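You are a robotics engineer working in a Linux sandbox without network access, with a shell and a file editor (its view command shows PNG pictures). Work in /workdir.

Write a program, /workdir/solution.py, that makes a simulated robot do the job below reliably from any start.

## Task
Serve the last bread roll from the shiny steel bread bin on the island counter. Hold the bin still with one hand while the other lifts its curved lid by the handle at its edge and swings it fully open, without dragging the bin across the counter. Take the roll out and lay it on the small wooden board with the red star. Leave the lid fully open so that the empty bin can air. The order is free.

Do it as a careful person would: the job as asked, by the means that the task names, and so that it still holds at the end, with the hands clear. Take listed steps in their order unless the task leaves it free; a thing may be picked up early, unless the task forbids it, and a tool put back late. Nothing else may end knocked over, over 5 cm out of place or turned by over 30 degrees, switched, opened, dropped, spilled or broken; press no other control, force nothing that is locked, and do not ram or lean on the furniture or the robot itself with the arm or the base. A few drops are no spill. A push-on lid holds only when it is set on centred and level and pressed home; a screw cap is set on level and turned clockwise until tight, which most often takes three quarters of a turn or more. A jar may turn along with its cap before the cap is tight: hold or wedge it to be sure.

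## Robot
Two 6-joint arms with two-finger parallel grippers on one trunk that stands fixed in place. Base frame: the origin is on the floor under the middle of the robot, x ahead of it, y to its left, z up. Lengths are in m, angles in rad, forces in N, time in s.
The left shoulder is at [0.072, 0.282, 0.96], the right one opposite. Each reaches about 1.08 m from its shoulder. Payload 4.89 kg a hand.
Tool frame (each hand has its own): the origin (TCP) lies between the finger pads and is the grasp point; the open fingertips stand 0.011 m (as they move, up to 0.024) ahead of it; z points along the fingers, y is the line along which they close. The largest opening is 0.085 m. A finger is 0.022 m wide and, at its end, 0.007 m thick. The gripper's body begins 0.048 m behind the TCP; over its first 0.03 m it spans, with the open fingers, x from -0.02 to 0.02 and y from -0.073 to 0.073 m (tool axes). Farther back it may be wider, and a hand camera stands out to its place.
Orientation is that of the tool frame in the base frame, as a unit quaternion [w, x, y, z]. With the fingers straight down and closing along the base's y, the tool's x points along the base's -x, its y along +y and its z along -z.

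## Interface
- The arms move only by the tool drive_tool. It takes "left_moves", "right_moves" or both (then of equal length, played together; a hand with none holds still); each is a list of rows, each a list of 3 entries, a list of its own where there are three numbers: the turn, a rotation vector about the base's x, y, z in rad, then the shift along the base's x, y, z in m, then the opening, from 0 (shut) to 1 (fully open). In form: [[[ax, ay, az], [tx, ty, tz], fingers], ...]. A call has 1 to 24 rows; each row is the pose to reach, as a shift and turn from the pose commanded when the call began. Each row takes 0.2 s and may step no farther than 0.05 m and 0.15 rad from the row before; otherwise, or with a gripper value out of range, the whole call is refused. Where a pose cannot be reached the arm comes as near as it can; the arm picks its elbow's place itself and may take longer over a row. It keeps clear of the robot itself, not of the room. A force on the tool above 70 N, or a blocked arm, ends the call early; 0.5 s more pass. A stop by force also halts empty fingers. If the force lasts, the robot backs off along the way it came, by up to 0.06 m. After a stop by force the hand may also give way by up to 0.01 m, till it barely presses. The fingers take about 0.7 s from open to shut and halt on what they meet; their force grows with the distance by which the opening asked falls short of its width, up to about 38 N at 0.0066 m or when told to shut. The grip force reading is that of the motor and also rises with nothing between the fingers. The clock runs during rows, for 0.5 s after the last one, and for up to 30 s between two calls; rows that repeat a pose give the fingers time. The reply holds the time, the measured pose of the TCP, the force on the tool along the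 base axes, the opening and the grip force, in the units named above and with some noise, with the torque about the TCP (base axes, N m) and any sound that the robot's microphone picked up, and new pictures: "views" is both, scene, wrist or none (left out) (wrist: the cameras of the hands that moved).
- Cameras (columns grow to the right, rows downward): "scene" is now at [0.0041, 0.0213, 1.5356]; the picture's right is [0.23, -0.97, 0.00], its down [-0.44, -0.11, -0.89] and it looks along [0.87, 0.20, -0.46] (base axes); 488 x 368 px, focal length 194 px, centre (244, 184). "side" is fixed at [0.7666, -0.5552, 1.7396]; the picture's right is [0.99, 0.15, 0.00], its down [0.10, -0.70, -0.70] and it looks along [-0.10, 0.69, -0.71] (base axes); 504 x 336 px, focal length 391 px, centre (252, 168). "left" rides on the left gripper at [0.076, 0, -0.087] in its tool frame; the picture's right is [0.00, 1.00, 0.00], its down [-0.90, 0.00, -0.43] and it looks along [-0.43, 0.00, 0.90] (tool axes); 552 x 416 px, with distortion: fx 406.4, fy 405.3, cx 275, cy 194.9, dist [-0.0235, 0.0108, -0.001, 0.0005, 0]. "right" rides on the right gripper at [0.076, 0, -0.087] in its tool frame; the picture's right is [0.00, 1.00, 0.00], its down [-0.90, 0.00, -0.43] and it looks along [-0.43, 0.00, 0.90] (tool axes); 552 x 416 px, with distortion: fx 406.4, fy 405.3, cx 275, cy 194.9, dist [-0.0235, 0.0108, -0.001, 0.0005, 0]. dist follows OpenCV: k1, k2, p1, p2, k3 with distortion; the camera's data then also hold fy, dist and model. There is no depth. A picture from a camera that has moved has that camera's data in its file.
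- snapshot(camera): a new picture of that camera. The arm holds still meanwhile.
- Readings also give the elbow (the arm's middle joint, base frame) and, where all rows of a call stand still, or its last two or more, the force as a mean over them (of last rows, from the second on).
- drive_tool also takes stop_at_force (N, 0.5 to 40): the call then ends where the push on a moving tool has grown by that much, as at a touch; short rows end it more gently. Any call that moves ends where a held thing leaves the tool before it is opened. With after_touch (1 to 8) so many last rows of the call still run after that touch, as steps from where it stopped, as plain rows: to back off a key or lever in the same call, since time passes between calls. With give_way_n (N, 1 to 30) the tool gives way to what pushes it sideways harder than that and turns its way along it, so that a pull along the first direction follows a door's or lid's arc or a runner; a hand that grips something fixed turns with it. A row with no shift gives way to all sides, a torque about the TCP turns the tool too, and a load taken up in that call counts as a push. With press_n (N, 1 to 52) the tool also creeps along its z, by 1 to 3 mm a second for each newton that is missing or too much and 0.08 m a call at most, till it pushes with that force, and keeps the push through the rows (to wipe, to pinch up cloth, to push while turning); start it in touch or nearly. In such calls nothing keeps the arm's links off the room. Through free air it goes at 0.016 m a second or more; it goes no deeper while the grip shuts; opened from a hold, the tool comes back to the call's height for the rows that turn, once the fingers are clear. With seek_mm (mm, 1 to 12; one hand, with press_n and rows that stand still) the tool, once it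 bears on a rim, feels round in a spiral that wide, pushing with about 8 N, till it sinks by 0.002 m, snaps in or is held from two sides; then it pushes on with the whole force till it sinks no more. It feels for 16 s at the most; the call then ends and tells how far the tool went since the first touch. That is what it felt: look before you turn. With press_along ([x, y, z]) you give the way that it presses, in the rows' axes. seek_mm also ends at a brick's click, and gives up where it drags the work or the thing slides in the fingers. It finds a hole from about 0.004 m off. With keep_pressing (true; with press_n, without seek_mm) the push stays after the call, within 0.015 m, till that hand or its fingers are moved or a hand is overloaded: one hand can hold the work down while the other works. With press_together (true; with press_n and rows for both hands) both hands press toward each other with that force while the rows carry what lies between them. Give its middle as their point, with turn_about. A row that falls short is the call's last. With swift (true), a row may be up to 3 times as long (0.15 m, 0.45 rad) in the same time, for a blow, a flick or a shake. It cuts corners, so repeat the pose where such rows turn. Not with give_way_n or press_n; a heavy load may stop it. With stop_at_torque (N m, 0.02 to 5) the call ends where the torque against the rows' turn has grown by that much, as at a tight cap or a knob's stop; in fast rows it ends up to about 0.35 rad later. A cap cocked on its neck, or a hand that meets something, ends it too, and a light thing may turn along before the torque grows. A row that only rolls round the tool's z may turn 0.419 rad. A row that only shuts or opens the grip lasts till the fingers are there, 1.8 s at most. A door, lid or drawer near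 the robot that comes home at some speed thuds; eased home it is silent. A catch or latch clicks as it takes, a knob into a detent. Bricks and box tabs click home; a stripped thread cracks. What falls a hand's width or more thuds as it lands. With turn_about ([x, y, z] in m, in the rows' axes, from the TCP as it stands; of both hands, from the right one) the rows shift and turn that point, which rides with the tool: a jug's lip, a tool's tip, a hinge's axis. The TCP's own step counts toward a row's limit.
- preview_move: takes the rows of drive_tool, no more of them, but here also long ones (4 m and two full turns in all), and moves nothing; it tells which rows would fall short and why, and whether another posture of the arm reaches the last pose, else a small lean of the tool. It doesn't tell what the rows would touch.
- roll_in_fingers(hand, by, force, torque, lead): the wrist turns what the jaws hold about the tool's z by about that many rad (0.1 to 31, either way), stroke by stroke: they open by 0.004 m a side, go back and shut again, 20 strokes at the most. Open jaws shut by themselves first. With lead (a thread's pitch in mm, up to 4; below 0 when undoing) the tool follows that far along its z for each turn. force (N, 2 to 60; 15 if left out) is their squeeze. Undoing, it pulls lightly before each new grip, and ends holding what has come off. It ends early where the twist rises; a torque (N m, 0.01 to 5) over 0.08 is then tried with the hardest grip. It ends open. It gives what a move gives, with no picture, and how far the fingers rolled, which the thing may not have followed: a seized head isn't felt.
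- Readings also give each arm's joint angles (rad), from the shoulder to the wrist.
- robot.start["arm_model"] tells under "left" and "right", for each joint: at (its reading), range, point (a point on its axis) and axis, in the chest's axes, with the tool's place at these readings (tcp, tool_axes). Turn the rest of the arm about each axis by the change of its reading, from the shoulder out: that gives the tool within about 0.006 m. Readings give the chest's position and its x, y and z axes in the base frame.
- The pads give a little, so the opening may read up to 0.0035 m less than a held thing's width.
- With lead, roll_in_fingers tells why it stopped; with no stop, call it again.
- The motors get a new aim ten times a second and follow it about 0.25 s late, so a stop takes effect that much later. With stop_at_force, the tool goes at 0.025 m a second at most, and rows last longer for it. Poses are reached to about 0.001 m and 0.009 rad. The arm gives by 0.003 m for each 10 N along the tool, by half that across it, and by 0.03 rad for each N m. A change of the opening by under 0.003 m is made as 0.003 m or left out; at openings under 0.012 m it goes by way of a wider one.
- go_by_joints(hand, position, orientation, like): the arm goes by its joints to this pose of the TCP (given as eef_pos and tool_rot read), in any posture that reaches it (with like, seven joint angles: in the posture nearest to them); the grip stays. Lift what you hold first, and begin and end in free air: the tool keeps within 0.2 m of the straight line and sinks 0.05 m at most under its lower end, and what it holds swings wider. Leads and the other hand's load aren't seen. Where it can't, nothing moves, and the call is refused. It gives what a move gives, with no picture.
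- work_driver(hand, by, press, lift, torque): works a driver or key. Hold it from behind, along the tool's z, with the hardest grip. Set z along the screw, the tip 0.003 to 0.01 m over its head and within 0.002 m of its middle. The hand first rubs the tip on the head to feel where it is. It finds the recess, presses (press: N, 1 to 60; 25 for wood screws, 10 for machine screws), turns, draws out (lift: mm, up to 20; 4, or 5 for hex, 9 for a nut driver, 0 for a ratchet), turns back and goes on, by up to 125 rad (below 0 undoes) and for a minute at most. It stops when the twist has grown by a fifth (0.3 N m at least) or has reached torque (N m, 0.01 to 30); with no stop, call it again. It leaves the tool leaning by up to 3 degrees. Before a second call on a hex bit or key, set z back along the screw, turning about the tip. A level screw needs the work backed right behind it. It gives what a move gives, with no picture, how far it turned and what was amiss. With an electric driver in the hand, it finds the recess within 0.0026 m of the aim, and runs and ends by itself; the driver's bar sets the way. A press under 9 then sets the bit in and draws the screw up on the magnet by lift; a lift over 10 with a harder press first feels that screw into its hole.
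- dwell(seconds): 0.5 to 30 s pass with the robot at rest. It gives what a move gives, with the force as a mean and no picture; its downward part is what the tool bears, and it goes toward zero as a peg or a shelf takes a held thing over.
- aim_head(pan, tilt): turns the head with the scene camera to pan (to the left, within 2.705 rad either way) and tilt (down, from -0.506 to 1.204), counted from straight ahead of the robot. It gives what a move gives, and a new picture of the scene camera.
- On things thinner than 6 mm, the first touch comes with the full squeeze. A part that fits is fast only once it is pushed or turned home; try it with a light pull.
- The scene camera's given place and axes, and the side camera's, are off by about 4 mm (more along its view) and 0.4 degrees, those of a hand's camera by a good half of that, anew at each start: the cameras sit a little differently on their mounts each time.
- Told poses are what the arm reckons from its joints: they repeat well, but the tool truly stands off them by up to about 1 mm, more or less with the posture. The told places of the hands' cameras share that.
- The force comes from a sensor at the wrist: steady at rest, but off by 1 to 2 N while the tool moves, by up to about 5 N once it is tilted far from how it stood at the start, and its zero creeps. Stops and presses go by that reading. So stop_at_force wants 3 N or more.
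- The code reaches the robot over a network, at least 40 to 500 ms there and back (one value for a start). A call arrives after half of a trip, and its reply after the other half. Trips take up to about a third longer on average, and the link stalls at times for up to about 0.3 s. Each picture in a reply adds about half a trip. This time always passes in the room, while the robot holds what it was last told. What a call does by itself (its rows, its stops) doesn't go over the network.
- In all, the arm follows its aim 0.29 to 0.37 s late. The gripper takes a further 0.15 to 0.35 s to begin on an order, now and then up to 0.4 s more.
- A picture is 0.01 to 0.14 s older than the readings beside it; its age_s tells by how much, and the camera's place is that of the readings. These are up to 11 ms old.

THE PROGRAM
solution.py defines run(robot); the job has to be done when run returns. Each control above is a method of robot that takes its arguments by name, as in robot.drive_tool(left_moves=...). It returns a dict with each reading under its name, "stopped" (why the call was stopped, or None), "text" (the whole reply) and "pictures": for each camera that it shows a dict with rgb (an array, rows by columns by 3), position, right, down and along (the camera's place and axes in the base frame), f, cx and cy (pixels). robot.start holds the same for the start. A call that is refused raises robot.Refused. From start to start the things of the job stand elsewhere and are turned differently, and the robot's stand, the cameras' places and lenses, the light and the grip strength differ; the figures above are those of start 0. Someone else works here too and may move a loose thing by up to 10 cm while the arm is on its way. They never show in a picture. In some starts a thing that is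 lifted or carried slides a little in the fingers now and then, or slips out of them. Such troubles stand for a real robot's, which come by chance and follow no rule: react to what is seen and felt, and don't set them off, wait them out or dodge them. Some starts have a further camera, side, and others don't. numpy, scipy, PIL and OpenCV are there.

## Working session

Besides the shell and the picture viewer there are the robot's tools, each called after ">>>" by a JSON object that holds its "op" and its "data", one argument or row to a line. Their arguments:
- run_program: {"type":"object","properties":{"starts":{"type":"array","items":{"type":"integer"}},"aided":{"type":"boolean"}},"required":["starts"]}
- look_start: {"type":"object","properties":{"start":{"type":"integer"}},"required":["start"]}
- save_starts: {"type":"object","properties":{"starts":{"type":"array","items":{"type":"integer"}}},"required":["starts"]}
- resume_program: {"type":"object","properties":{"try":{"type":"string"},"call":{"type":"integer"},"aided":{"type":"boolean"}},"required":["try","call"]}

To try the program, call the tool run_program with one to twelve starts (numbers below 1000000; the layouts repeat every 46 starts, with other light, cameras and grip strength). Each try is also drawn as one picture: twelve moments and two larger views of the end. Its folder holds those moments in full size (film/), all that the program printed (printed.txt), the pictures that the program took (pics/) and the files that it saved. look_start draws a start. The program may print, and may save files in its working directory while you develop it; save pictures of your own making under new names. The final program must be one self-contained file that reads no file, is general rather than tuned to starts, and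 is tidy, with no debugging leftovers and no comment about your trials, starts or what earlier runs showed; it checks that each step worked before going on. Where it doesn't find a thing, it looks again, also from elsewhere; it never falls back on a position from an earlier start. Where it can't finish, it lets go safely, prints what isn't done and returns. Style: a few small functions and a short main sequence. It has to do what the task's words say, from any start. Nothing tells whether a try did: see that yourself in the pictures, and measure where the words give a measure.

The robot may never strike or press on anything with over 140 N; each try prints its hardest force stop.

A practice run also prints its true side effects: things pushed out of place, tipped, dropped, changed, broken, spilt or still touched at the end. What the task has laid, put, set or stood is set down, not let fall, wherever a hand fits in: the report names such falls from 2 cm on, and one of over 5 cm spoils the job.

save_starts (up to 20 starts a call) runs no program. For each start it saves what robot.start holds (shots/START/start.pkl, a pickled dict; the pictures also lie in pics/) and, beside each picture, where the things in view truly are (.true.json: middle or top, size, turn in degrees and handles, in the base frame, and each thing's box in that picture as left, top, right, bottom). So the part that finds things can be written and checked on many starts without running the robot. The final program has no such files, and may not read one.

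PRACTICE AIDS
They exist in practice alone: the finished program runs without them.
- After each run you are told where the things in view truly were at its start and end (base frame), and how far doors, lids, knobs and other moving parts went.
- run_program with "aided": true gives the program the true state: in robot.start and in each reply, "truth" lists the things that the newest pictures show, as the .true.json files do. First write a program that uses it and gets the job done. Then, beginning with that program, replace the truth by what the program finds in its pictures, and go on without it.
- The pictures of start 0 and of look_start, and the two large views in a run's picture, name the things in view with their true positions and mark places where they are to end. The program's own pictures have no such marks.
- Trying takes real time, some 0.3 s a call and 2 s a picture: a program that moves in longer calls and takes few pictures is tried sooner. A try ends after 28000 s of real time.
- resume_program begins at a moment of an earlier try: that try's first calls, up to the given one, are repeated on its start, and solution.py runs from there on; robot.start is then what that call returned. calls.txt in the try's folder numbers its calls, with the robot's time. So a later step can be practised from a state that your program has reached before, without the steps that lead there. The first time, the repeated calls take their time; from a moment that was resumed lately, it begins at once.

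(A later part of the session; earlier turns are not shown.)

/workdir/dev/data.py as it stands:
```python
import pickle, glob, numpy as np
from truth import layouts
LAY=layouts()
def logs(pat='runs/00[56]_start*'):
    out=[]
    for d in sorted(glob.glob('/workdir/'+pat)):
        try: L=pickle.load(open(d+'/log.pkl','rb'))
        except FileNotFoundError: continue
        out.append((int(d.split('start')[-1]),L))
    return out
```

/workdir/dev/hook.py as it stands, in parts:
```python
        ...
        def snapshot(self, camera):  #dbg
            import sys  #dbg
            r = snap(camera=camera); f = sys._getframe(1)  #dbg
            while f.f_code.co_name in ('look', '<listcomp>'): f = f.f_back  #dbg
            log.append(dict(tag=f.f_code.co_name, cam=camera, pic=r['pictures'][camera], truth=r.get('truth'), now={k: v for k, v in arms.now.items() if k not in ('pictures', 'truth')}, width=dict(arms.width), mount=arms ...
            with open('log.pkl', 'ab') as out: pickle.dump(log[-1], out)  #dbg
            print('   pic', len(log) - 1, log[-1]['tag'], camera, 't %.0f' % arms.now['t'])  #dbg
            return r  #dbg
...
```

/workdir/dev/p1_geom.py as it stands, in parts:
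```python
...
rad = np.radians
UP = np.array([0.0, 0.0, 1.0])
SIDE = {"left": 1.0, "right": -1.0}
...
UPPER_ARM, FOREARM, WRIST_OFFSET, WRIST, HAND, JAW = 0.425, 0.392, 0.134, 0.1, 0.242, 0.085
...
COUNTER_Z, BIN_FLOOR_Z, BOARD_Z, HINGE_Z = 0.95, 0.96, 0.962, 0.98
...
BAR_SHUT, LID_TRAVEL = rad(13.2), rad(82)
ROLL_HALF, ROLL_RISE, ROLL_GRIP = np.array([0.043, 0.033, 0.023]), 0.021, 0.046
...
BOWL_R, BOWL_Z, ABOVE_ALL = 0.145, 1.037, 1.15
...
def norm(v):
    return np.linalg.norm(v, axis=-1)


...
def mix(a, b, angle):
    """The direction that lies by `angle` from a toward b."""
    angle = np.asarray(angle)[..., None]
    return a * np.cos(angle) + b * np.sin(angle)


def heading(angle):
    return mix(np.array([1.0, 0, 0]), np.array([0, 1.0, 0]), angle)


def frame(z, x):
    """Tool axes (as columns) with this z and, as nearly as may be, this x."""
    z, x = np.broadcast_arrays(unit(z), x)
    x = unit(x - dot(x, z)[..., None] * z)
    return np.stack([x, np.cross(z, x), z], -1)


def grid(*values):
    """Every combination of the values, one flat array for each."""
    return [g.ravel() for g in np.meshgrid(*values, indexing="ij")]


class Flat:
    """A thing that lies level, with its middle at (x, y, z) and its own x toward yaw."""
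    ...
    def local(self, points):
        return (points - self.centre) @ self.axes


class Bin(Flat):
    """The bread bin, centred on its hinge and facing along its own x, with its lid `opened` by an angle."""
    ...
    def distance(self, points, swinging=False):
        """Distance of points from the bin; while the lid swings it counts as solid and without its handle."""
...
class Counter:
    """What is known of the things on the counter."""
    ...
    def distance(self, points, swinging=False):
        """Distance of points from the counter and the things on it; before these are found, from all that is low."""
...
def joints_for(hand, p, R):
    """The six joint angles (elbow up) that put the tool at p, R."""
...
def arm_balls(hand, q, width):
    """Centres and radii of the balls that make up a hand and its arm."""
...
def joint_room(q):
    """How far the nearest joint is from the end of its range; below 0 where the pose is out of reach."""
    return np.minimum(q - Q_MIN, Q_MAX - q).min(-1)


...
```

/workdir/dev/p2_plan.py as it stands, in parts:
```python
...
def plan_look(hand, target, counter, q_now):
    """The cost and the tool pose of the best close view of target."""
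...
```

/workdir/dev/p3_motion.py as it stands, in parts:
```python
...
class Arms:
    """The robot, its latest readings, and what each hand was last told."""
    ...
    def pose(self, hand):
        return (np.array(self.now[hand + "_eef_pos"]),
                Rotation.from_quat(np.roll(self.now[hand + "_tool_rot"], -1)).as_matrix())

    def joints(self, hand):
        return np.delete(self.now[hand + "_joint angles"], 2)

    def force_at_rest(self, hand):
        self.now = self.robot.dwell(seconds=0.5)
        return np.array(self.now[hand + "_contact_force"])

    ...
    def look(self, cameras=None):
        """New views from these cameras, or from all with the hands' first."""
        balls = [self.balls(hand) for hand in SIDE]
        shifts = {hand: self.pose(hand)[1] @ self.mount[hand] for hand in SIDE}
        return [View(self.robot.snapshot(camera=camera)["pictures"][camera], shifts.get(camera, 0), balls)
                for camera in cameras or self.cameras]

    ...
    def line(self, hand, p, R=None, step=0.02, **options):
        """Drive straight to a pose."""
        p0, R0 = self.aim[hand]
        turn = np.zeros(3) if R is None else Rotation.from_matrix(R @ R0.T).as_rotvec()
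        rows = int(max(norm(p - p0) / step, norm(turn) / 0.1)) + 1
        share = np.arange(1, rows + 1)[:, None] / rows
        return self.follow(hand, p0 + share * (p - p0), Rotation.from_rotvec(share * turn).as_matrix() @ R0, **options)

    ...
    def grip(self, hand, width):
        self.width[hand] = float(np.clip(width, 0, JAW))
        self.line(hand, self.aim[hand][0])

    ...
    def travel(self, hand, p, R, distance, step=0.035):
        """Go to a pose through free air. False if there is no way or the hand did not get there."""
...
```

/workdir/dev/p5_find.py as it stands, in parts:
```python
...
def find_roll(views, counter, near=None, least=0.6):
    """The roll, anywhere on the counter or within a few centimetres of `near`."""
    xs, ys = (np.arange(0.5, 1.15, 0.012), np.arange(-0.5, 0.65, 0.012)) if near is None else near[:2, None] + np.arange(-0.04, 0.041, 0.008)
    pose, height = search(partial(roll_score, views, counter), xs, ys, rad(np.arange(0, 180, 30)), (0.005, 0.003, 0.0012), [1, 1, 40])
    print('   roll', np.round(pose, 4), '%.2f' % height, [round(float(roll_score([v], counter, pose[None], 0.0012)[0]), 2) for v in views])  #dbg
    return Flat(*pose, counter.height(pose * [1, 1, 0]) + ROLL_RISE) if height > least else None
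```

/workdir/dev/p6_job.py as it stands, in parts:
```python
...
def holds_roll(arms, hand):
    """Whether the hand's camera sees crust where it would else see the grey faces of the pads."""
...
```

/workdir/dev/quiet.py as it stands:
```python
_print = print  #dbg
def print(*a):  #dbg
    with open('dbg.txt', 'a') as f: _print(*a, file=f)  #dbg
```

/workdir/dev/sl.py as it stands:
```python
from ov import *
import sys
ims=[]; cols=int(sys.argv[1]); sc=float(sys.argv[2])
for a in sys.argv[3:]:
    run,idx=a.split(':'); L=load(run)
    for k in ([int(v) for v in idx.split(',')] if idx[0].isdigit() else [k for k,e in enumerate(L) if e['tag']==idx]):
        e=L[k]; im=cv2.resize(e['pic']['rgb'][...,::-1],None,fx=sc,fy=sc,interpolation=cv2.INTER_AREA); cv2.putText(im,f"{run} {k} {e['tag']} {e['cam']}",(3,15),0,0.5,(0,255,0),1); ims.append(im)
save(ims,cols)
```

View /workdir/runs/010_start10/film.png

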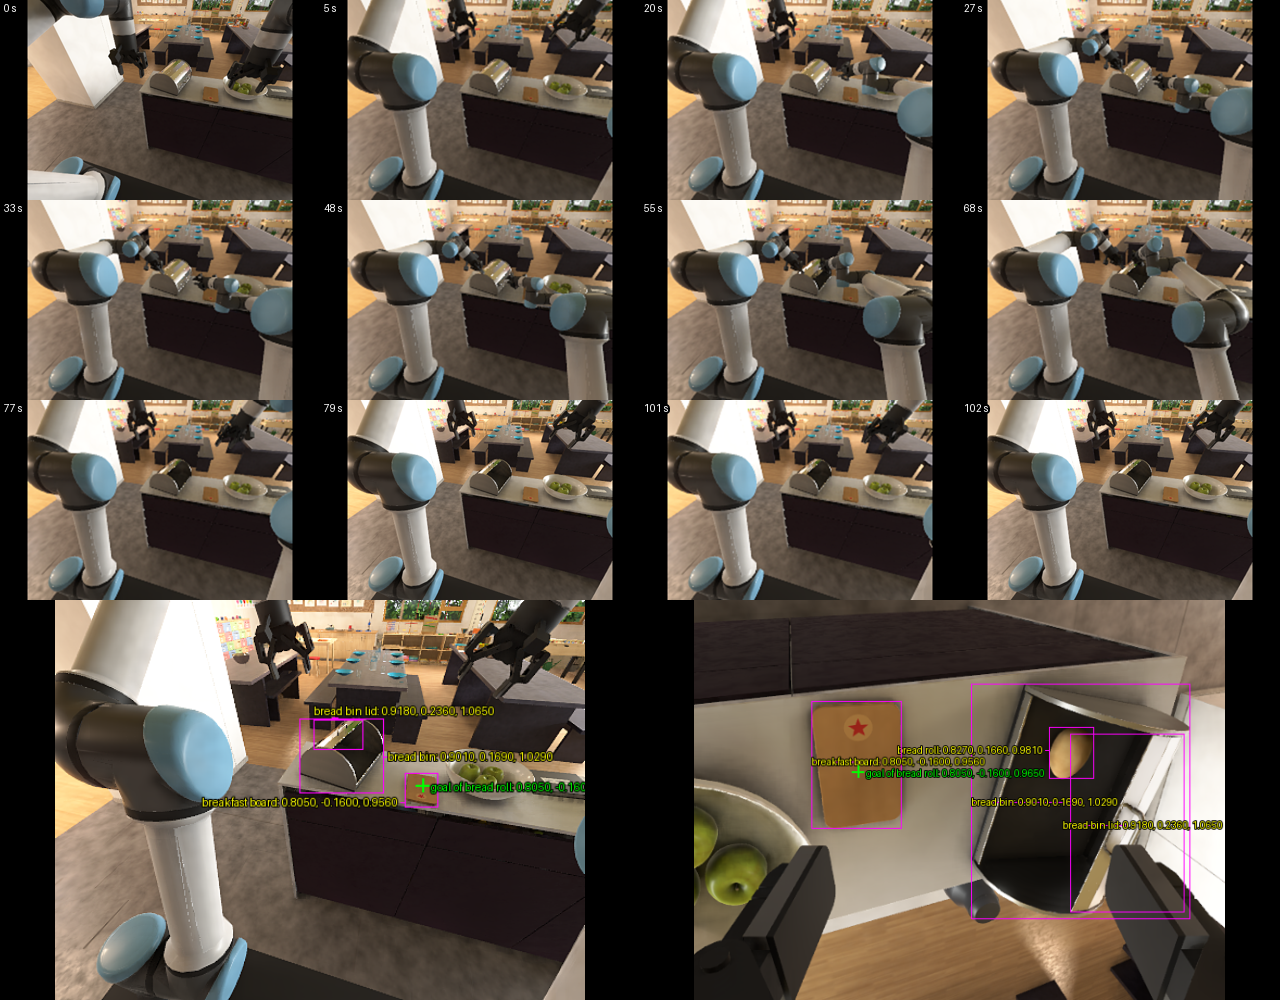

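```bash
cd /workdir/dev; cat ov.py; cat truth.py; cat > t4.py <<'E'
from p6_job import *
c=Counter(); c.bin=Bin(0.8997,0.172,4.4682,rad(81.4)); c.board=Flat(0.804,-0.156,3.08,BOARD_Z); c.bowl=Flat(0.8927,-0.3753,0,BOWL_Z)
for name,r in (('meas',(0.8306,0.1612,2.898)),('true',(0.827,0.166,2.898))):
    roll=Flat(*r,BIN_FLOOR_Z+ROLL_RISE)
    print(name,'local',c.bin.local(roll.centre).round(4),'rel yaw',np.degrees(r[2]-4.4682)%180)
    for hand in SIDE:
        askew, bank, tilt, camera, back = grid(rad(np.arange(-60, 61, 5)), rad([-12, -6, 0, 6, 12]), rad(np.arange(-70, 71, 7)), [1, -1], [0.003, 0.008])
        y = mix(heading(roll.pose[2] + np.pi / 2 - askew), UP, bank)
        down = frame(y, -UP); z = mix(down[..., 0], down[..., 1], tilt)
        p, R = roll.centre - back[:, None] * z, frame(z, camera[:, None] * np.cross(y, z))
        play = JAW / 2 - norm(y @ roll.axes * ROLL_HALF)
        q=joints_for(hand,p,R); room=joint_room(q)
        cen,rr=arm_balls(hand,q,JAW); g=c.distance(cen)-rr
        cen2,rr2=arm_balls(hand,q,ROLL_GRIP); g2=c.distance(cen2)-rr2
        body=g[:,12:].min(-1)-0.003; pads=np.minimum(g[:,:12].min(-1),g2[:,:12].min(-1))-0.001
        m=np.minimum(np.minimum(body,pads),play-0.002)
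        for lab,ok in (('any',np.ones(len(m),bool)),('reach',room>0)):
            idx=np.argsort(-np.where(ok,m,-1))[:3]
            for k in idx: print(hand,lab,'m %.4f body %.4f(%d) pads %.4f play %.4f room %.2f'%(m[k],body[k],g[k,12:].argmin()+12,pads[k],play[k],room[k]),np.degrees([askew[k],bank[k],tilt[k]]).round(),camera[k],back[k],q[k].round(2))
E
python t4.py
```

```text
import contextlib
from p6_job import *
from data import *

def tool(now,h): return np.array(now[h+'_eef_pos']),Rotation.from_quat(np.roll(now[h+'_tool_rot'],-1)).as_matrix()
def mounts(L):
    with contextlib.redirect_stdout(None): return {e['cam']:mount_error(e['pic'],*tool(e['now'],e['cam'])) for e in L if e['tag']=='survey'}
def mkview(e,M=None):
    now=e['now']; balls=[arm_balls(h,np.delete(now[h+'_joint angles'],2),e['width'][h]) for h in SIDE]
    return View(e['pic'],tool(now,e['cam'])[1]@M[e['cam']] if M and e['cam'] in M else 0,balls)
def poly(im,V,P,col,sc):
    uv=(V.pixels(P)+0.5)*sc-0.5
    cv2.polylines(im,[np.round(np.clip(uv,-1e4,1e4)*16).astype(np.int32)],False,col,1,cv2.LINE_AA,4)
def dots(im,V,P,col,sc):
    for uv in np.clip((V.pixels(P.reshape(-1,3))+0.5)*sc,-1e4,1e4): cv2.circle(im,tuple(uv.astype(int)),1,col,-1)
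def show(V,sc): return cv2.resize((255*(V.rgb[...,::-1]/255)**0.8).astype(np.uint8),None,fx=sc,fy=sc,interpolation=cv2.INTER_CUBIC)
def save(ims,cols):
    h=max(i.shape[0] for i in ims); w=max(i.shape[1] for i in ims)
    ims=[np.pad(i,((0,h-i.shape[0]),(0,w-i.shape[1]),(0,0))) for i in ims]
    while len(ims)%cols: ims.append(0*ims[0])
    cv2.imwrite('/workdir/dev/v.png',np.vstack([np.hstack(ims[k:k+cols]) for k in range(0,len(ims),cols)]))
def load(run):
    out=[]; f=open(f'/workdir/runs/{run}/log.pkl','rb')
    while True:
        try: out.append(pickle.load(f))
        except EOFError: return out
def vw(e): return mkview(e,e['mount'])
import pickle, json, glob, os, numpy as np
def layouts():
    out={}
    for i in sorted(int(d) for d in os.listdir('/workdir/shots')):
        th={}
        for f in glob.glob(f'/workdir/shots/{i}/pics/*.true.json'):
            for t in json.load(open(f))['things']: th[t['name']]=t
        b=th['bread bin']; l=th['bread bin lid']; o=th['breakfast board']
        ax=l['axis']
        facing=np.arctan2(ax[1],ax[0])+np.pi/2
        h=np.array(l['handles'][0])-l['pivot']; f2=np.arctan2(h[1],h[0])%(2*np.pi)
        out[i]=dict(bin=(b['centre'][0],b['centre'][1],np.radians(b['yaw']-90)%(2*np.pi)),f2=f2,board=(o['centre'][0],o['centre'][1],np.radians(o['yaw']+90)),things=th)
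    return out
meas local [ 0.0272 -0.0644  0.001 ] rel yaw 90.03416700855813
left any m 0.0015 body 0.0017(36) pads 0.0019 play 0.0035 room 0.19 [ 50.  -6. -21.] 1 0.008 [0.26 1.03 0.41 1.26 1.91 2.34]
left any m 0.0007 body 0.0029(35) pads 0.0019 play 0.0027 room 0.74 [-55.  -6.  21.] -1 0.008 [0.27 0.77 0.96 1.86 1.93 0.94]
left any m 0.0007 body 0.0117(31) pads 0.0016 play 0.0027 room -0.02 [ 55.  -6. -28.] 1 0.008 [0.29 1.14 0.2  1.1  2.01 2.31]
left reach m 0.0015 body 0.0017(36) pads 0.0019 play 0.0035 room 0.19 [ 50.  -6. -21.] 1 0.008 [0.26 1.03 0.41 1.26 1.91 2.34]
left reach m 0.0007 body 0.0029(35) pads 0.0019 play 0.0027 room 0.74 [-55.  -6.  21.] -1 0.008 [0.27 0.77 0.96 1.86 1.93 0.94]
left reach m 0.0007 body 0.0032(36) pads 0.0019 play 0.0027 room 0.27 [ 55.  -6. -21.] 1 0.008 [0.27 0.99 0.49 1.34 1.92 2.25]
right any m 0.0007 body 0.0029(35) pads 0.0019 play 0.0027 room 0.14 [-55.  -6.  21.] -1 0.008 [ 0.46  1.12  0.36  1.81  1.38 -0.21]
right any m -0.0001 body 0.0044(36) pads 0.0019 play 0.0019 room 0.09 [-60.  -6.  21.] -1 0.008 [ 0.45  1.14  0.31  1.77  1.35 -0.3 ]
right any m -0.0001 body 0.0031(28) pads 0.0016 play 0.0019 room 0.40 [-60.  -6.  28.] -1 0.008 [ 0.44  1.02  0.62  2.07  1.31 -0.28]
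right reach m 0.0007 body 0.0029(35) pads 0.0019 play 0.0027 room 0.14 [-55.  -6.  21.] -1 0.008 [ 0.46  1.12  0.36  1.81  1.38 -0.21]
right reach m -0.0001 body 0.0044(36) pads 0.0019 play 0.0019 room 0.09 [-60.  -6.  21.] -1 0.008 [ 0.45  1.14  0.31  1.77  1.35 -0.3 ]
right reach m -0.0001 body 0.0031(28) pads 0.0016 play 0.0019 room 0.40 [-60.  -6.  28.] -1 0.008 [ 0.44  1.02  0.62  2.07  1.31 -0.28]
true local [ 0.0234 -0.0691  0.001 ] rel yaw 90.03416700855813
left any m 0.0014 body 0.0065(55) pads 0.0014 play 0.0035 room -0.22 [ 50.  -6. -28.] 1 0.008 [0.28 1.24 0.   0.96 1.99 2.39]
left any m 0.0007 body 0.0105(31) pads 0.0016 play 0.0027 room 0.08 [ 55.  -6. -28.] 1 0.008 [0.29 1.09 0.3  1.16 2.01 2.3 ]
left any m 0.0005 body 0.0051(36) pads 0.0008 play 0.0025 room -0.22 [ 55.   0. -28.] 1 0.008 [0.27 1.24 0.   0.93 1.96 2.27]
left reach m 0.0007 body 0.0105(31) pads 0.0016 play 0.0027 room 0.08 [ 55.  -6. -28.] 1 0.008 [0.29 1.09 0.3  1.16 2.01 2.3 ]
left reach m -0.0001 body 0.0006(36) pads 0.0019 play 0.0019 room 0.73 [-60.  -6.  21.] -1 0.008 [0.27 0.78 0.95 1.82 1.94 1.03]
left reach m -0.0001 body 0.0006(36) pads 0.0019 play 0.0019 room 0.39 [ 60.  -6. -21.] 1 0.008 [0.26 0.93 0.61 1.43 1.94 2.15]
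right any m -0.0001 body 0.0006(36) pads 0.0019 play 0.0019 room 0.09 [-60.  -6.  21.] -1 0.008 [ 0.46  1.14  0.31  1.77  1.36 -0.29]
right any m -0.0001 body 0.0057(35) pads 0.0018 play 0.0019 room 0.11 [ 60.  -6. -49.] -1 0.008 [0.31 1.2  0.33 1.67 0.72 1.62]
right any m -0.0001 body 0.0004(35) pads 0.0015 play 0.0019 room -0.01 [ 60.  -6. -42.] 1 0.008 [ 0.34  1.23  0.21  1.6   0.85 -1.5 ]
right reach m -0.0001 body 0.0006(36) pads 0.0019 play 0.0019 room 0.09 [-60.  -6.  21.] -1 0.008 [ 0.46  1.14  0.31  1.77  1.36 -0.29]
right reach m -0.0001 body 0.0152(44) pads 0.0022 play 0.0019 room 0.18 [ 60.  -6. -56.] -1 0.008 [0.29 1.19 0.4  1.72 0.59 1.59]
right reach m -0.0001 body 0.0057(35) pads 0.0018 play 0.0019 room 0.11 [ 60.  -6. -49.] -1 0.008 [0.31 1.2  0.33 1.67 0.72 1.62]
```

```bash
cd /workdir/runs; grep -v -E "pic|route|travel" 010_start3/dbg.txt | sed -n '/LOCATE/,$p' | cut -c1-170
```

```text
LOCATE
   roll [0.8648 0.283  4.3568] 1.84 [0.88, 0.96]
   look left 0.10
   roll [0.8612 0.2838 4.5168] 0.98 [0.98]
   carry left [0.58 0.04 0.13] z [ 0.59  0.67 -0.45] x [0.3  0.34 0.89]
   carry right [1.0358e+02 5.4000e-01 5.0000e-02] z [ 0.55  0.52 -0.65] x [0.37 0.55 0.75]
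CARRY left 0.76
SURVEY
   lid 81 margin 52 edges alone 81
   fit_bin [0.8773 0.2097 2.9829] [0.72 0.97] opened 81.4
   board [ 0.836 -0.108  0.036] 4.17 [0.96, 1.21, 0.8, 1.21]
LOCATE
   roll [0.8642 0.283  4.3052] 1.83 [0.91, 0.92]
   look left 0.10
   roll [0.8612 0.2834 4.5968] 0.96 [0.96]
   carry left [0.76 0.09 0.  ] z [ 0.4   0.54 -0.74] x [-0.44 -0.6  -0.67]
   carry right [1.0373e+02 4.1000e-01 5.0000e-02] z [ 0.51  0.56 -0.65] x [0.33 0.57 0.75]
CARRY left 0.84
   roll [0.8614 0.2838 0.9272] 0.67 [0.67]
   shift [0.0003 0.0001 0.0003]
   holds [0.45 0.72 0.75 0.32 0.56 0.69 0.77 0.75 0.7  0.62 0.7  0.75] 0.0465 [2.1, 1.4, 2.1]
LAY [ 0.833 -0.104  0.989] 0.00
   holds [0.07 0.68 0.75 0.09 0.66 0.76 0.69 0.74 0.72 0.5  0.74 0.77] 0.0465 [1.3, 1.3, 1.5]
   board [ 0.835  -0.108   0.0818] 2.80 [0.5, 0.63, 0.72, 0.95]
   STOP left stopped in row 22 (left hand): the force on the tool changed by as much as was asked; the commanded 
   touch left push 2.0 [0.0002 0.0006 0.0255]
   set down True [0.0002 0.0006 0.0005]
SURVEY
   lid 81 margin 48 edges alone 81
   fit_bin [0.8767 0.2097 2.9869] [0.73 0.92] opened 81.4
   board [ 0.836  -0.108   0.0458] 3.88 [0.94, 1.0, 0.76, 1.18]
LOCATE
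   roll [ 0.8412 -0.1126  2.4464] 1.62 [0.74, 0.88]
   look right 0.02
   roll [ 0.8398 -0.1124  5.5836] 0.93 [0.93]
SURVEY
   lid 82 margin 46 edges alone 82
   fit_bin [0.877  0.2097 2.9849] [0.73 0.96] opened 81.4
   board [ 0.836  -0.108   0.0458] 3.89 [0.94, 1.0, 0.77, 1.17]
Done: the roll lies on the board and the lid is fully open.
```

```bash
cd /workdir/runs; ls; grep -H -i -E "width|force|squeez" 00[2-8]*/printed.txt 00[2-8]*/dbg.txt 2>/dev/null | grep -v STOP | cut -c1-170 | head -40; grep -A4 -m1 "CARRY" 010_start3/dbg.txt | cut -c1-150; cat ../dev/data.py
```

```text
003_start0
004_start0
005_start1
005_start27
005_start5
006_start10
006_start12
006_start15
006_start17
006_start21
006_start24
006_start28
006_start4
006_start46
006_start59
006_start6
006_start77
007_start46
008_start46
009_start0
009_start1
009_start17
010_start0
010_start10
010_start2
010_start25
010_start29
010_start3
010_start4
010_start5
010_start6
010_start7
010_start8
010_start9
003_start0/printed.txt:left_contact_force: [0.1, 0.0, -0.6]
003_start0/printed.txt:left_gripper_width: 0.0853
003_start0/printed.txt:left_finger_force: 0.1
003_start0/printed.txt:right_contact_force: [0.1, 0.9, 1.6]
003_start0/printed.txt:right_gripper_width: 0.0853
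003_start0/printed.txt:right_finger_force: 0.1
004_start0/printed.txt:move right [0.8983 0.0297 1.1263] err [0.0001 0.0003 0.013 ] stopped in row 1 (right hand): the force on the tool changed by as much as was asked; 
004_start0/printed.txt:left_contact_force: [-0.3, 0.5, 0.2]
004_start0/printed.txt:left_mean force: [-0.72, 0.45, 0.27]
004_start0/printed.txt:left_gripper_width: 0.0853
004_start0/printed.txt:left_finger_force: 0.1
004_start0/printed.txt:right_contact_force: [2.6, 4.4, 16.0]
004_start0/printed.txt:right_mean force: [1.9, 3.79, 13.03]
004_start0/printed.txt:right_gripper_width: 0.0
004_start0/printed.txt:right_finger_force: 27.9
004_start0/printed.txt:left_contact_force: [2.9, -0.1, -3.5]
004_start0/printed.txt:left_mean force: [2.3, -0.29, -3.55]
004_start0/printed.txt:left_gripper_width: 0.0075
004_start0/printed.txt:left_finger_force: 37.9
004_start0/printed.txt:right_contact_force: [2.3, 3.7, 14.7]
004_start0/printed.txt:right_mean force: [2.38, 4.01, 14.59]
004_start0/printed.txt:right_gripper_width: 0.0
004_start0/printed.txt:right_finger_force: 27.7
CARRY left 0.76
   route left lack 0.000 gaps 0.140 0.043 min 0.043 bend 0.99
   travel left [-0.0493  0.1321  0.1338] rows 29
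SURVEY
   route left lack 0.000 gaps 0.143 0.141 min 0.141 bend 0.00
import pickle, glob, numpy as np
from truth import layouts
LAY=layouts()
def logs(pat='runs/00[56]_start*'):
    out=[]
    for d in sorted(glob.glob('/workdir/'+pat)):
        try: L=pickle.load(open(d+'/log.pkl','rb'))
        except FileNotFoundError: continue
        out.append((int(d.split('start')[-1]),L))
    return out
```

```bash
cd /workdir/dev; python - <<'E'
from ov import *
for i in range(34):
    L=LAY[i]; print(i,np.round(L['bin'][:2],3),'%.0f'%np.degrees(L['bin'][2]),np.round(L['board'][:2],3),'%.0f'%np.degrees(L['board'][2]))
E
```

```text
0 [0.91 0.2 ] 180 [ 0.894 -0.078] 189
1 [0.858 0.253] 258 [ 0.731 -0.126] 10
2 [0.895 0.178] 180 [ 0.944 -0.079] 170
3 [0.874 0.211] 171 [ 0.836 -0.11 ] 3
4 [0.812 0.205] 123 [ 0.676 -0.176] -8
5 [0.823 0.164] 241 [ 0.906 -0.174] 19
6 [0.96 0.15] 180 [ 0.849 -0.088] 2
7 [0.91 0.15] 180 [ 0.82  -0.133] 161
8 [0.908 0.232] 161 [ 0.86  -0.046] 170
9 [0.874 0.222] 161 [ 0.844 -0.095] 172
10 [0.901 0.169] 256 [ 0.805 -0.16 ] 176
11 [0.824 0.273] 188 [ 0.674 -0.069] -8
12 [0.827 0.204] 104 [ 0.776 -0.052] 171
13 [0.839 0.198] 259 [ 0.76  -0.131] -24
14 [0.796 0.241] 127 [ 0.884 -0.145] 185
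15 [0.825 0.3  ] 148 [ 0.818 -0.012] 205
16 [0.86 0.15] 180 [ 0.814 -0.093] 187
17 [0.824 0.176] 120 [ 0.914 -0.18 ] 197
18 [0.849 0.204] 108 [ 0.857 -0.1  ] 10
19 [0.893 0.192] 123 [ 0.865 -0.123] -89
20 [0.848 0.247] 160 [ 0.859 -0.108] -19
21 [0.842 0.204] 210 [ 0.888 -0.151] 185
22 [0.816 0.149] 157 [ 0.836 -0.146] 194
23 [0.96 0.15] 180 [ 0.814 -0.132] 25
24 [0.811 0.149] 157 [ 0.695 -0.159] 90
25 [0.86  0.173] 113 [ 0.924 -0.126] 267
26 [0.833 0.221] 102 [ 0.916 -0.059] 63
27 [0.938 0.196] 102 [ 0.871 -0.105] 236
28 [0.832 0.23 ] 229 [ 0.951 -0.101] -15
29 [0.853 0.22 ] 127 [ 0.948 -0.089] 81
30 [0.853 0.215] 209 [ 0.797 -0.15 ] 178
31 [0.909 0.149] 111 [ 0.848 -0.118] 184
32 [0.911 0.193] 168 [ 0.913 -0.094] -15
33 [0.84  0.222] 174 [ 0.797 -0.088] 35
```

```bash
cd /workdir/runs; ls 010_start3 007_start46 004_start0; sed -n 36,50p 010_start3/calls.txt | cut -c1-400; for d in 004_start0 007_start46 008_start46; do echo == $d; grep -i -E "grip|open" $d/printed.txt $d/dbg.txt 2>/dev/null | cut -c1-160 | tail -22; done
```

```text
004_start0:
calls.txt
film
film.png
pics
printed.txt
snap_01_right.pkl
snap_02_side.pkl
snap_03_right.pkl
snap_04_left.pkl
snap_05_left.pkl
snap_06_left.pkl
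snap_07_side.pkl
snap_08_side.pkl
snap_09_side.pkl
snap_10_side.pkl
snap_11_side.pkl
snap_12_side.pkl
snap_13_side.pkl
snap_14_side.pkl
snap_15_side.pkl
snap_16_side.pkl
snap_17_side.pkl
snap_18_side.pkl
snap_19_side.pkl
snap_20_left.pkl
snap_21_left.pkl
snap_22_left.pkl
solution.py

007_start46:
calls.txt
dbg.txt
film
film.png
log.pkl
pics
printed.txt
solution.py

010_start3:
calls.txt
dbg.txt
film
film.png
log.pkl
pics
printed.txt
solution.py
36 78.5 s drive_tool
37 78.5 s snapshot
38 88.6 s drive_tool
39 89.5 s drive_tool
40 94.8 s drive_tool
41 95.0 s snapshot
42 95.1 s snapshot
43 95.2 s snapshot
44 95.3 s snapshot
45 98.7 s drive_tool
46 98.8 s snapshot
47 106.0 s drive_tool
48 109.1 s drive_tool
49 112.1 s drive_tool
50 112.2 s snapshot
== 004_start0
004_start0/printed.txt:left_gripper_width: 0.0853
004_start0/printed.txt:right_gripper_width: 0.0
004_start0/printed.txt:left_gripper_width: 0.0075
004_start0/printed.txt:right_gripper_width: 0.0
004_start0/printed.txt:[{'name': 'bread bin', 'centre': [0.914, 0.199, 1.029], 'size': [0.32, 0.258, 0.159], 'yaw': -91.0, 'tilt': 0, 'foot_top_z': [0.95, 1.109
== 007_start46
== 008_start46
008_start46/printed.txt:[{'name': 'bread bin', 'centre': [0.91, 0.2, 1.029], 'size': [0.32, 0.258, 0.159], 'yaw': -90.0, 'tilt': 0, 'foot_top_z': [0.95, 1.109]}
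```

```bash
cd /workdir/dev; tail -12 ../runs/010_start0/dbg.txt; grep "roll" ../runs/010_start0/dbg.txt; tail -3 ../runs/010_start0/calls.txt; cat > x1.py <<'E'


def run(robot):
    robot.start["pictures"] = {c: robot.snapshot(camera=c)["pictures"][c] for c in ("left", "right", "scene")}
    arms, counter = Arms(robot), Counter()
    counter.bin, counter.board = Bin(0.91, 0.2, np.pi, LID_TRAVEL), Flat(0.894, -0.078, rad(189), BOARD_Z)
    h = "right"
    def ramp_grip(tag, ws):
        for w in ws:
            arms.grip(h, w); r = robot.dwell(seconds=0.5)
            _print(tag, "asked %.3f got %.4f force %.1f" % (w, r[h + "_gripper_width"], r[h + "_finger_force"]), r[h + "_contact_force"])
    ramp_grip("empty", [0.07, 0.06, 0.05, 0.046, 0.04, 0.03, 0.085])
    _print("holds empty", (arms.grip(h, ROLL_GRIP), holds_roll(arms, h))); arms.grip(h, JAW)
    for turn, ws in ((np.pi / 2, [0.07, 0.065, 0.06, 0.055, 0.05, 0.046, 0.042, 0.038]), (0, [0.08, 0.075, 0.07, 0.065, 0.06, 0.055, 0.05, 0.046])):
        arms.travel(h, *plan_look(h, np.array([0.896, -0.077, 0.98]), counter, arms.joints(h))[1:], counter.distance)
        roll = find_roll(arms.look([h]), counter)
        y = heading(roll.pose[2] + turn)
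        Rs = [frame(-UP + np.array([0.3, 0, 0]) - (np.array([0.3, 0, 0]) @ y) * y, s * np.cross(y, -UP)) for s in (1, -1)]
        R = max(Rs, key=lambda R: joint_room(joints_for(h, roll.centre, R)))
        p = roll.centre - 0.005 * R[:, 2]
        _print("roll", roll.pose, arms.travel(h, p - 0.08 * R[:, 2], R, counter.distance))
        _print("in", arms.line(h, p, R, step=0.004, stop_at_force=5), arms.pose(h)[0] - p)
        robot.snapshot(camera=h)
        ramp_grip("turn %.1f" % turn, ws)
        robot.snapshot(camera=h)
        arms.line(h, p + 0.015 * UP, step=0.005); robot.snapshot(camera=h); arms.line(h, p, step=0.005)
        arms.grip(h, JAW)
        arms.line(h, p - 0.08 * R[:, 2])
E
./build.sh p1_geom.py quiet.py hook.py p2_plan.py p4_view.py p5_find.py p3_motion.py p6_job.py x1.py
```

```text
   roll [ 0.8938 -0.0798  0.1316] 0.88 [0.88]
SURVEY
   route right lack 0.000 gaps 0.121 0.137 min 0.121 bend 0.00
   travel right [ 0.0005 -0.0006  0.0004] rows 8
   pic 23 survey left t 160
   pic 24 survey right t 160
   pic 25 survey scene t 160
   pic 26 survey side t 160
   lid 82 margin 50 edges alone 2
   fit_bin [0.9077 0.198  3.1429] [0.74 0.94] opened 81.8
   board [ 0.889  -0.078   3.2932] 4.07 [0.91, 1.26, 0.66, 1.24]
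Done: the roll lies on the board and the lid is fully open.
   roll [0.8836 0.2698 1.5548] 2.00 [1.0, 1.0]
   pic 10 locate_roll left t 80
   roll [0.8834 0.2708 1.4224] 0.99 [0.99]
   pic 11 pick_roll left t 94
   roll [0.8852 0.2688 1.4028] 0.67 [0.67]
   pic 12 holds_roll left t 104
   pic 13 holds_roll left t 120
   pic 14 lay_roll left t 120
   pic 15 lay_roll right t 120
   pic 16 lay_roll scene t 120
   pic 17 lay_roll side t 120
   roll [ 0.8876 -0.0694  0.9032] 1.31 [0.79, 0.52]
   pic 22 locate_roll right t 157
   roll [ 0.8938 -0.0798  0.1316] 0.88 [0.88]
Done: the roll lies on the board and the lid is fully open.
82 160.4 s snapshot
83 160.6 s snapshot
84 160.7 s snapshot
1020 ../solution.py
```

>>> {"op": "resume_program", "data": {
  "try": "010_start0",
  "call": 84
}}

```text
start 0: the program ran to its end; ended at 255 s after 77 calls; force stops 0; side effects: none; picture: runs/011_start0/film.png
truly, at the start (base frame, m): bread bin middle [0.91, 0.2, 1.029], turned -90.0 degrees; bread bin lid middle [0.835, 0.2, 1.06], turned to -0.0 degrees (shut 0.0, open 82.0); breakfast board middle [0.894, -0.078, 0.956], turned 99.0 degrees
truly, at the end (base frame, m): bread bin middle [0.91, 0.2, 1.029], turned -90.0 degrees; bread bin lid middle [0.979, 0.2, 1.065], turned to 82.0 degrees (shut 0.0, open 82.0); bread roll middle [0.897, -0.078, 0.982]; breakfast board middle [0.894, -0.078, 0.956], turned 99.0 degrees; apple middle [0.863, -0.289, 0.988], turned 140.0 degrees; fruit bowl middle [0.84, -0.33, 0.993], turned 90.0 degrees; apple middle [0.793, -0.33, 0.988], turned 90.0 degrees; apple middle [0.864, -0.37, 0.988], turned -170.0 degrees; tin cupboard top drawer middle [0.757, 0.124, 0.811], slid to 0.0 (shut 0.0, open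 0.225)
truly, parts that move: bread bin lid turns from 0 (shut) to 82 (open) degrees: -0 at the start, -0 to 82 on the way, 82 at the end; tin cupboard top drawer slides from 0 (shut) to 225 (open) mm: 0 at the start, 0 to 0 on the way, 0 at the end
empty asked 0.070 got 0.0699 force 0.0 [0.5, 1.2, 0.7]
empty asked 0.060 got 0.0601 force 0.0 [0.6, 1.0, 0.4]
empty asked 0.050 got 0.0499 force 0.0 [0.6, 1.2, 0.7]
empty asked 0.046 got 0.0460 force 0.1 [0.7, 1.1, 0.7]
empty asked 0.040 got 0.0400 force 0.1 [0.9, 1.1, 0.8]
empty asked 0.030 got 0.0299 force 0.1 [0.7, 1.1, 0.8]
empty asked 0.085 got 0.0853 force 0.1 [0.7, 1.1, 0.7]
holds empty (None, np.False_)
roll [ 0.8942     -0.0792      3.27319143] True
in True [ 0.00041301 -0.00031297 -0.00039254]
turn 1.6 asked 0.070 got 0.0699 force 0.0 [0.3, 0.6, 1.6]
turn 1.6 asked 0.065 got 0.0653 force 0.0 [0.3, 0.9, 1.8]
turn 1.6 asked 0.060 got 0.0593 force 0.2 [0.4, 0.9, 1.9]
turn 1.6 asked 0.055 got 0.0536 force 0.9 [0.2, 1.1, 2.2]
turn 1.6 asked 0.050 got 0.0489 force 1.3 [0.3, 0.9, 2.2]
turn 1.6 asked 0.046 got 0.0452 force 1.9 [-0.1, 0.9, 2.2]
turn 1.6 asked 0.042 got 0.0421 force 2.3 [0.2, 0.8, 2.5]
turn 1.6 asked 0.038 got 0.0377 force 2.7 [-0.1, 1.1, 3.1]
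roll [ 0.8952 -0.0796  0.152 ] False
in True [-0.03886565 -0.00862427  0.04620515]
turn 0.0 asked 0.080 got 0.0803 force 0.1 [0.0, 0.2, 1.3]
turn 0.0 asked 0.075 got 0.0751 force 0.1 [0.0, 0.1, 1.1]
turn 0.0 asked 0.070 got 0.0705 force 0.0 [0.1, 0.0, 1.1]
turn 0.0 asked 0.065 got 0.0653 force 0.0 [-0.1, 0.2, 0.9]
turn 0.0 asked 0.060 got 0.0603 force 0.0 [-0.1, 0.1, 1.2]
turn 0.0 asked 0.055 got 0.0551 force 0.0 [0.0, 0.1, 1.2]
turn 0.0 asked 0.050 got 0.0504 force 0.1 [-0.2, 0.1, 1.4]
turn 0.0 asked 0.046 got 0.0463 force 0.1 [0.0, 0.1, 1.2]
```

```bash
cd /workdir/dev; grep -h holds ../runs/0[01][019]*/dbg.txt | sed 's/.*\] 0\./0./' | tr '\n' ';'; cat > x1.py <<'E'


def run(robot):
    robot.start["pictures"] = {c: robot.snapshot(camera=c)["pictures"][c] for c in ("left", "right", "scene")}
    arms, counter = Arms(robot), Counter()
    counter.bin, counter.board = Bin(0.812, 0.205, rad(123), LID_TRAVEL), Flat(0.676, -0.176, rad(-8), BOARD_Z)
    h = "right"
    def ramp_grip(tag, ws):
        for w in ws:
            arms.grip(h, w); r = robot.dwell(seconds=0.5)
            _print(tag, "asked %.3f got %.4f force %.1f" % (w, r[h + "_gripper_width"], r[h + "_finger_force"]), r[h + "_contact_force"])
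    for turn, off, ws in ((0, 0, [0.08, 0.075, 0.07, 0.06, 0.05, 0.046]), (0, 0.005, [0.07, 0.046]), (0.3, -0.008, [0.07, 0.046]), (0.6, 0, [0.07, 0.046])):
        arms.travel(h, *plan_look(h, np.array([0.68, -0.172, 0.98]), counter, arms.joints(h))[1:], counter.distance)
        roll = find_roll(arms.look([h]), counter)
        y = heading(roll.pose[2] + turn)
        Rs = [frame(-UP + 0.5 * t * np.cross(y, UP), s * np.cross(y, -UP)) for s in (1, -1) for t in (1, -1)]
        R = max(Rs, key=lambda R: joint_room(joints_for(h, roll.centre, R)))
        p = roll.centre - 0.005 * R[:, 2] + off * y
        _print("roll", roll.pose, arms.travel(h, p - 0.05 * R[:, 2], R, counter.distance))
        _print("second look", (find_roll(arms.look([h]), counter, roll.centre, -1).centre - roll.centre) @ R)
        f0 = arms.force_at_rest(h)
        _print("in", arms.line(h, p, R, step=0.004, stop_at_force=5), arms.pose(h)[0] - p, arms.force_at_rest(h) - f0)
        robot.snapshot(camera=h)
        ramp_grip("turn %.1f" % turn, ws)
        robot.snapshot(camera=h)
        arms.line(h, p + 0.03 * UP, step=0.005); robot.snapshot(camera=h); ramp_grip("lifted", [0.046]); arms.line(h, p, step=0.005)
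        arms.grip(h, JAW)
        arms.line(h, p - 0.08 * R[:, 2])
E
./build.sh p1_geom.py quiet.py hook.py p2_plan.py p4_view.py p5_find.py p3_motion.py p6_job.py x1.py
```

```text
   pic 12 holds_roll left t 127;0.0443 [1.8, 1.5, 1.5];   pic 13 holds_roll left t 136;0.0443 [2.0, 1.3, 2.1];   pic 18 holds_roll left t 139;0.0467 [1.6, 2.0, 1.3];   pic 19 holds_roll left t 164;0.0467 [1.1, 1.7, 1.4];   pic 12 holds_roll left t 104;0.0445 [1.7, 1.9, 1.5];   pic 13 holds_roll left t 120;0.0445 [1.3, 0.7, 1.1];   pic 12 holds_roll left t 103;0.0456 [0.9, 1.2, 1.6];   pic 13 holds_roll left t 124;0.0456 [1.0, 1.5, 1.6];   pic 12 holds_roll left t 119;0.0461 [1.6, 1.7, 1.3];   pic 13 holds_roll left t 138;0.0461 [1.7, 1.1, 1.6];   pic 24 holds_roll right t 200;0.0461 [1.3, 1.1, 1.5];   pic 25 holds_roll right t 207;0.0461 [0.8, 1.6, 1.5];   pic 12 holds_roll left t 110;0.0464 [1.2, 1.6, 1.1];   pic 13 holds_roll left t 124;0.0464 [0.9, 0.7, 1.7];   pic 24 holds_roll right t 178;0.046 [1.5, 0.9, 1.2];   pic 25 holds_roll right t 187;0.046 [1.1, 0.9, 1.4];   pic 17 holds_roll left t 121;0.0465 [2.1, 1.4, 2.1];   pic 18 holds_roll left t 132;0.0465 [1.3, 1.3, 1.5];   pic 12 holds_roll left t 116;0.0464 [1.1, 2.0, 1.3];   pic 13 holds_roll left t 134;0.0464 [0.8, 1.4, 1.4];   pic 12 holds_roll right t 110;0.0463 [1.0, 1.5, 1.7];   pic 13 holds_roll right t 123;0.0463 [1.3, 2.0, 1.3];   pic 12 holds_roll left t 109;0.0452 [1.1, 1.5, 1.9];   pic 13 holds_roll left t 135;0.0452 [1.4, 1.2, 1.5];   pic 12 holds_roll left t 102;0.0468 [1.1, 1.0, 1.5];   pic 13 holds_roll left t 114;0.0468 [0.8, 1.2, 1.5];   pic 12 holds_roll left t 106;0.0445 [1.4, 1.1, 1.3];   pic 13 holds_roll left t 119;0.0445 [1.7, 1.6, 1.9];   pic 12 holds_roll left t 118;0.0447 [1.4, 1.2, 1.5];   pic 13 holds_roll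 left t 137;0.0447 [1.6, 1.7, 1.3];0.046 [0.1, 0.0, 0.0];1020 ../solution.py
```

>>> {"op": "resume_program", "data": {
  "try": "010_start4",
  "call": 84
}}

```text
start 4: the program ran to its end; ended at 311 s after 91 calls; force stops 0; side effects: none; picture: runs/012_start4/film.png
truly, at the start (base frame, m): bread bin middle [0.812, 0.205, 1.029], turned -147.0 degrees; bread bin lid middle [0.771, 0.268, 1.06], turned to -0.0 degrees (shut 0.0, open 82.0); breakfast board middle [0.676, -0.176, 0.956], turned -98.0 degrees
truly, at the end (base frame, m): bread bin middle [0.812, 0.205, 1.029], turned -147.0 degrees; bread bin lid middle [0.849, 0.148, 1.065], turned to 82.0 degrees (shut 0.0, open 82.0); bread roll middle [0.685, -0.181, 0.979]; breakfast board middle [0.676, -0.176, 0.956], turned -98.0 degrees; apple middle [0.813, -0.389, 0.988], turned 140.0 degrees; apple middle [0.743, -0.43, 0.988], turned 90.0 degrees; fruit bowl middle [0.79, -0.43, 0.993], turned 90.0 degrees; apple middle [0.814, -0.47, 0.988], turned -170.0 degrees; tin cupboard top drawer middle [0.707, 0.025, 0.811], slid to 0.0 (shut 0.0, open 0.225); salad cupboard top drawer middle [0.707, -0.582, 0.811], slid to 0.0 (shut 0.0, open 0.225)
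truly, parts that move: bread bin lid turns from 0 (shut) to 82 (open) degrees: -0 at the start, -0 to 82 on the way, 82 at the end; tin cupboard top drawer slides from 0 (shut) to 225 (open) mm: 0 at the start, 0 to 0 on the way, 0 at the end; salad cupboard top drawer slides from 0 (shut) to 225 (open) mm: 0 at the start, 0 to 0 on the way, 0 at the end
roll [ 0.6824     -0.1756      3.46959265] True
second look [ 0.00207567  0.0031136  -0.00103784]
in True [-3.20349963e-04  1.68599224e-05  2.78640450e-05] [-0.1  0.  -0.2]
turn 0.0 asked 0.080 got 0.0804 force 0.2 [0.6, -1.4, -0.7]
turn 0.0 asked 0.075 got 0.0756 force 0.8 [0.9, -1.4, -0.3]
turn 0.0 asked 0.070 got 0.0696 force 0.7 [1.1, -1.4, -0.2]
turn 0.0 asked 0.060 got 0.0604 force 2.2 [1.1, -1.3, 0.0]
turn 0.0 asked 0.050 got 0.0508 force 2.5 [0.5, -1.9, 0.4]
turn 0.0 asked 0.046 got 0.0464 force 2.0 [0.2, -1.5, 0.5]
lifted asked 0.046 got 0.0464 force 2.0 [0.6, -0.9, -1.7]
roll [ 0.6844     -0.1716      3.30519143] True
second look [ 0.00305534 -0.002274   -0.00152767]
in True [-0.00043095 -0.00077944  0.00022786] [-0.3  0.6  0.1]
turn 0.0 asked 0.070 got 0.0704 force 0.3 [1.0, -1.0, 0.2]
turn 0.0 asked 0.046 got 0.0464 force 2.0 [1.1, -1.2, 0.7]
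lifted asked 0.046 got 0.0464 force 2.3 [0.7, -0.8, -1.1]
roll [ 0.6814     -0.1754      1.41079633] True
second look [ 0.00333004  0.00941162 -0.00166502]
in True [0.00019785 0.00033376 0.00062786] [-0.9  0.3  1.5]
turn 0.3 asked 0.070 got 0.0708 force 1.5 [0.2, 0.4, 2.9]
turn 0.3 asked 0.046 got 0.0464 force 2.2 [-0.1, 1.3, 5.6]
lifted asked 0.046 got 0.0460 force 1.3 [1.0, -0.3, -0.7]
roll [ 0.6858     -0.1818     -0.00440122] True
second look [-0.00192635  0.00603005 -0.00096318]
in True [-1.54444263e-04 -3.48954460e-04 -7.21359550e-05] [-0.7 -0.1  0.1]
turn 0.6 asked 0.070 got 0.0700 force 0.6 [0.5, -0.6, 0.1]
turn 0.6 asked 0.046 got 0.0468 force 3.0 [1.0, -1.1, 1.2]
lifted asked 0.046 got 0.0464 force 1.4 [0.1, -0.5, -1.4]
```

```bash
cd /workdir/dev; python sl.py 4 0.7 012_start4:1,2,3,4,6,7,8,9,11,12,13,14,16,17,18,19
```

```text
Traceback (most recent call last):
  File "/workdir/dev/sl.py", line 5, in <module>
    run,idx=a.split(':'); L=load(run)
                            ~~~~^^^^^
  File "/workdir/dev/ov.py", line 23, in load
    out=[]; f=open(f'/workdir/runs/{run}/log.pkl','rb')
              ~~~~^^^^^^^^^^^^^^^^^^^^^^^^^^^^^^^^^^^^^
FileNotFoundError: [Errno 2] No such file or directory: '/workdir/runs/012_start4/log.pkl'
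```

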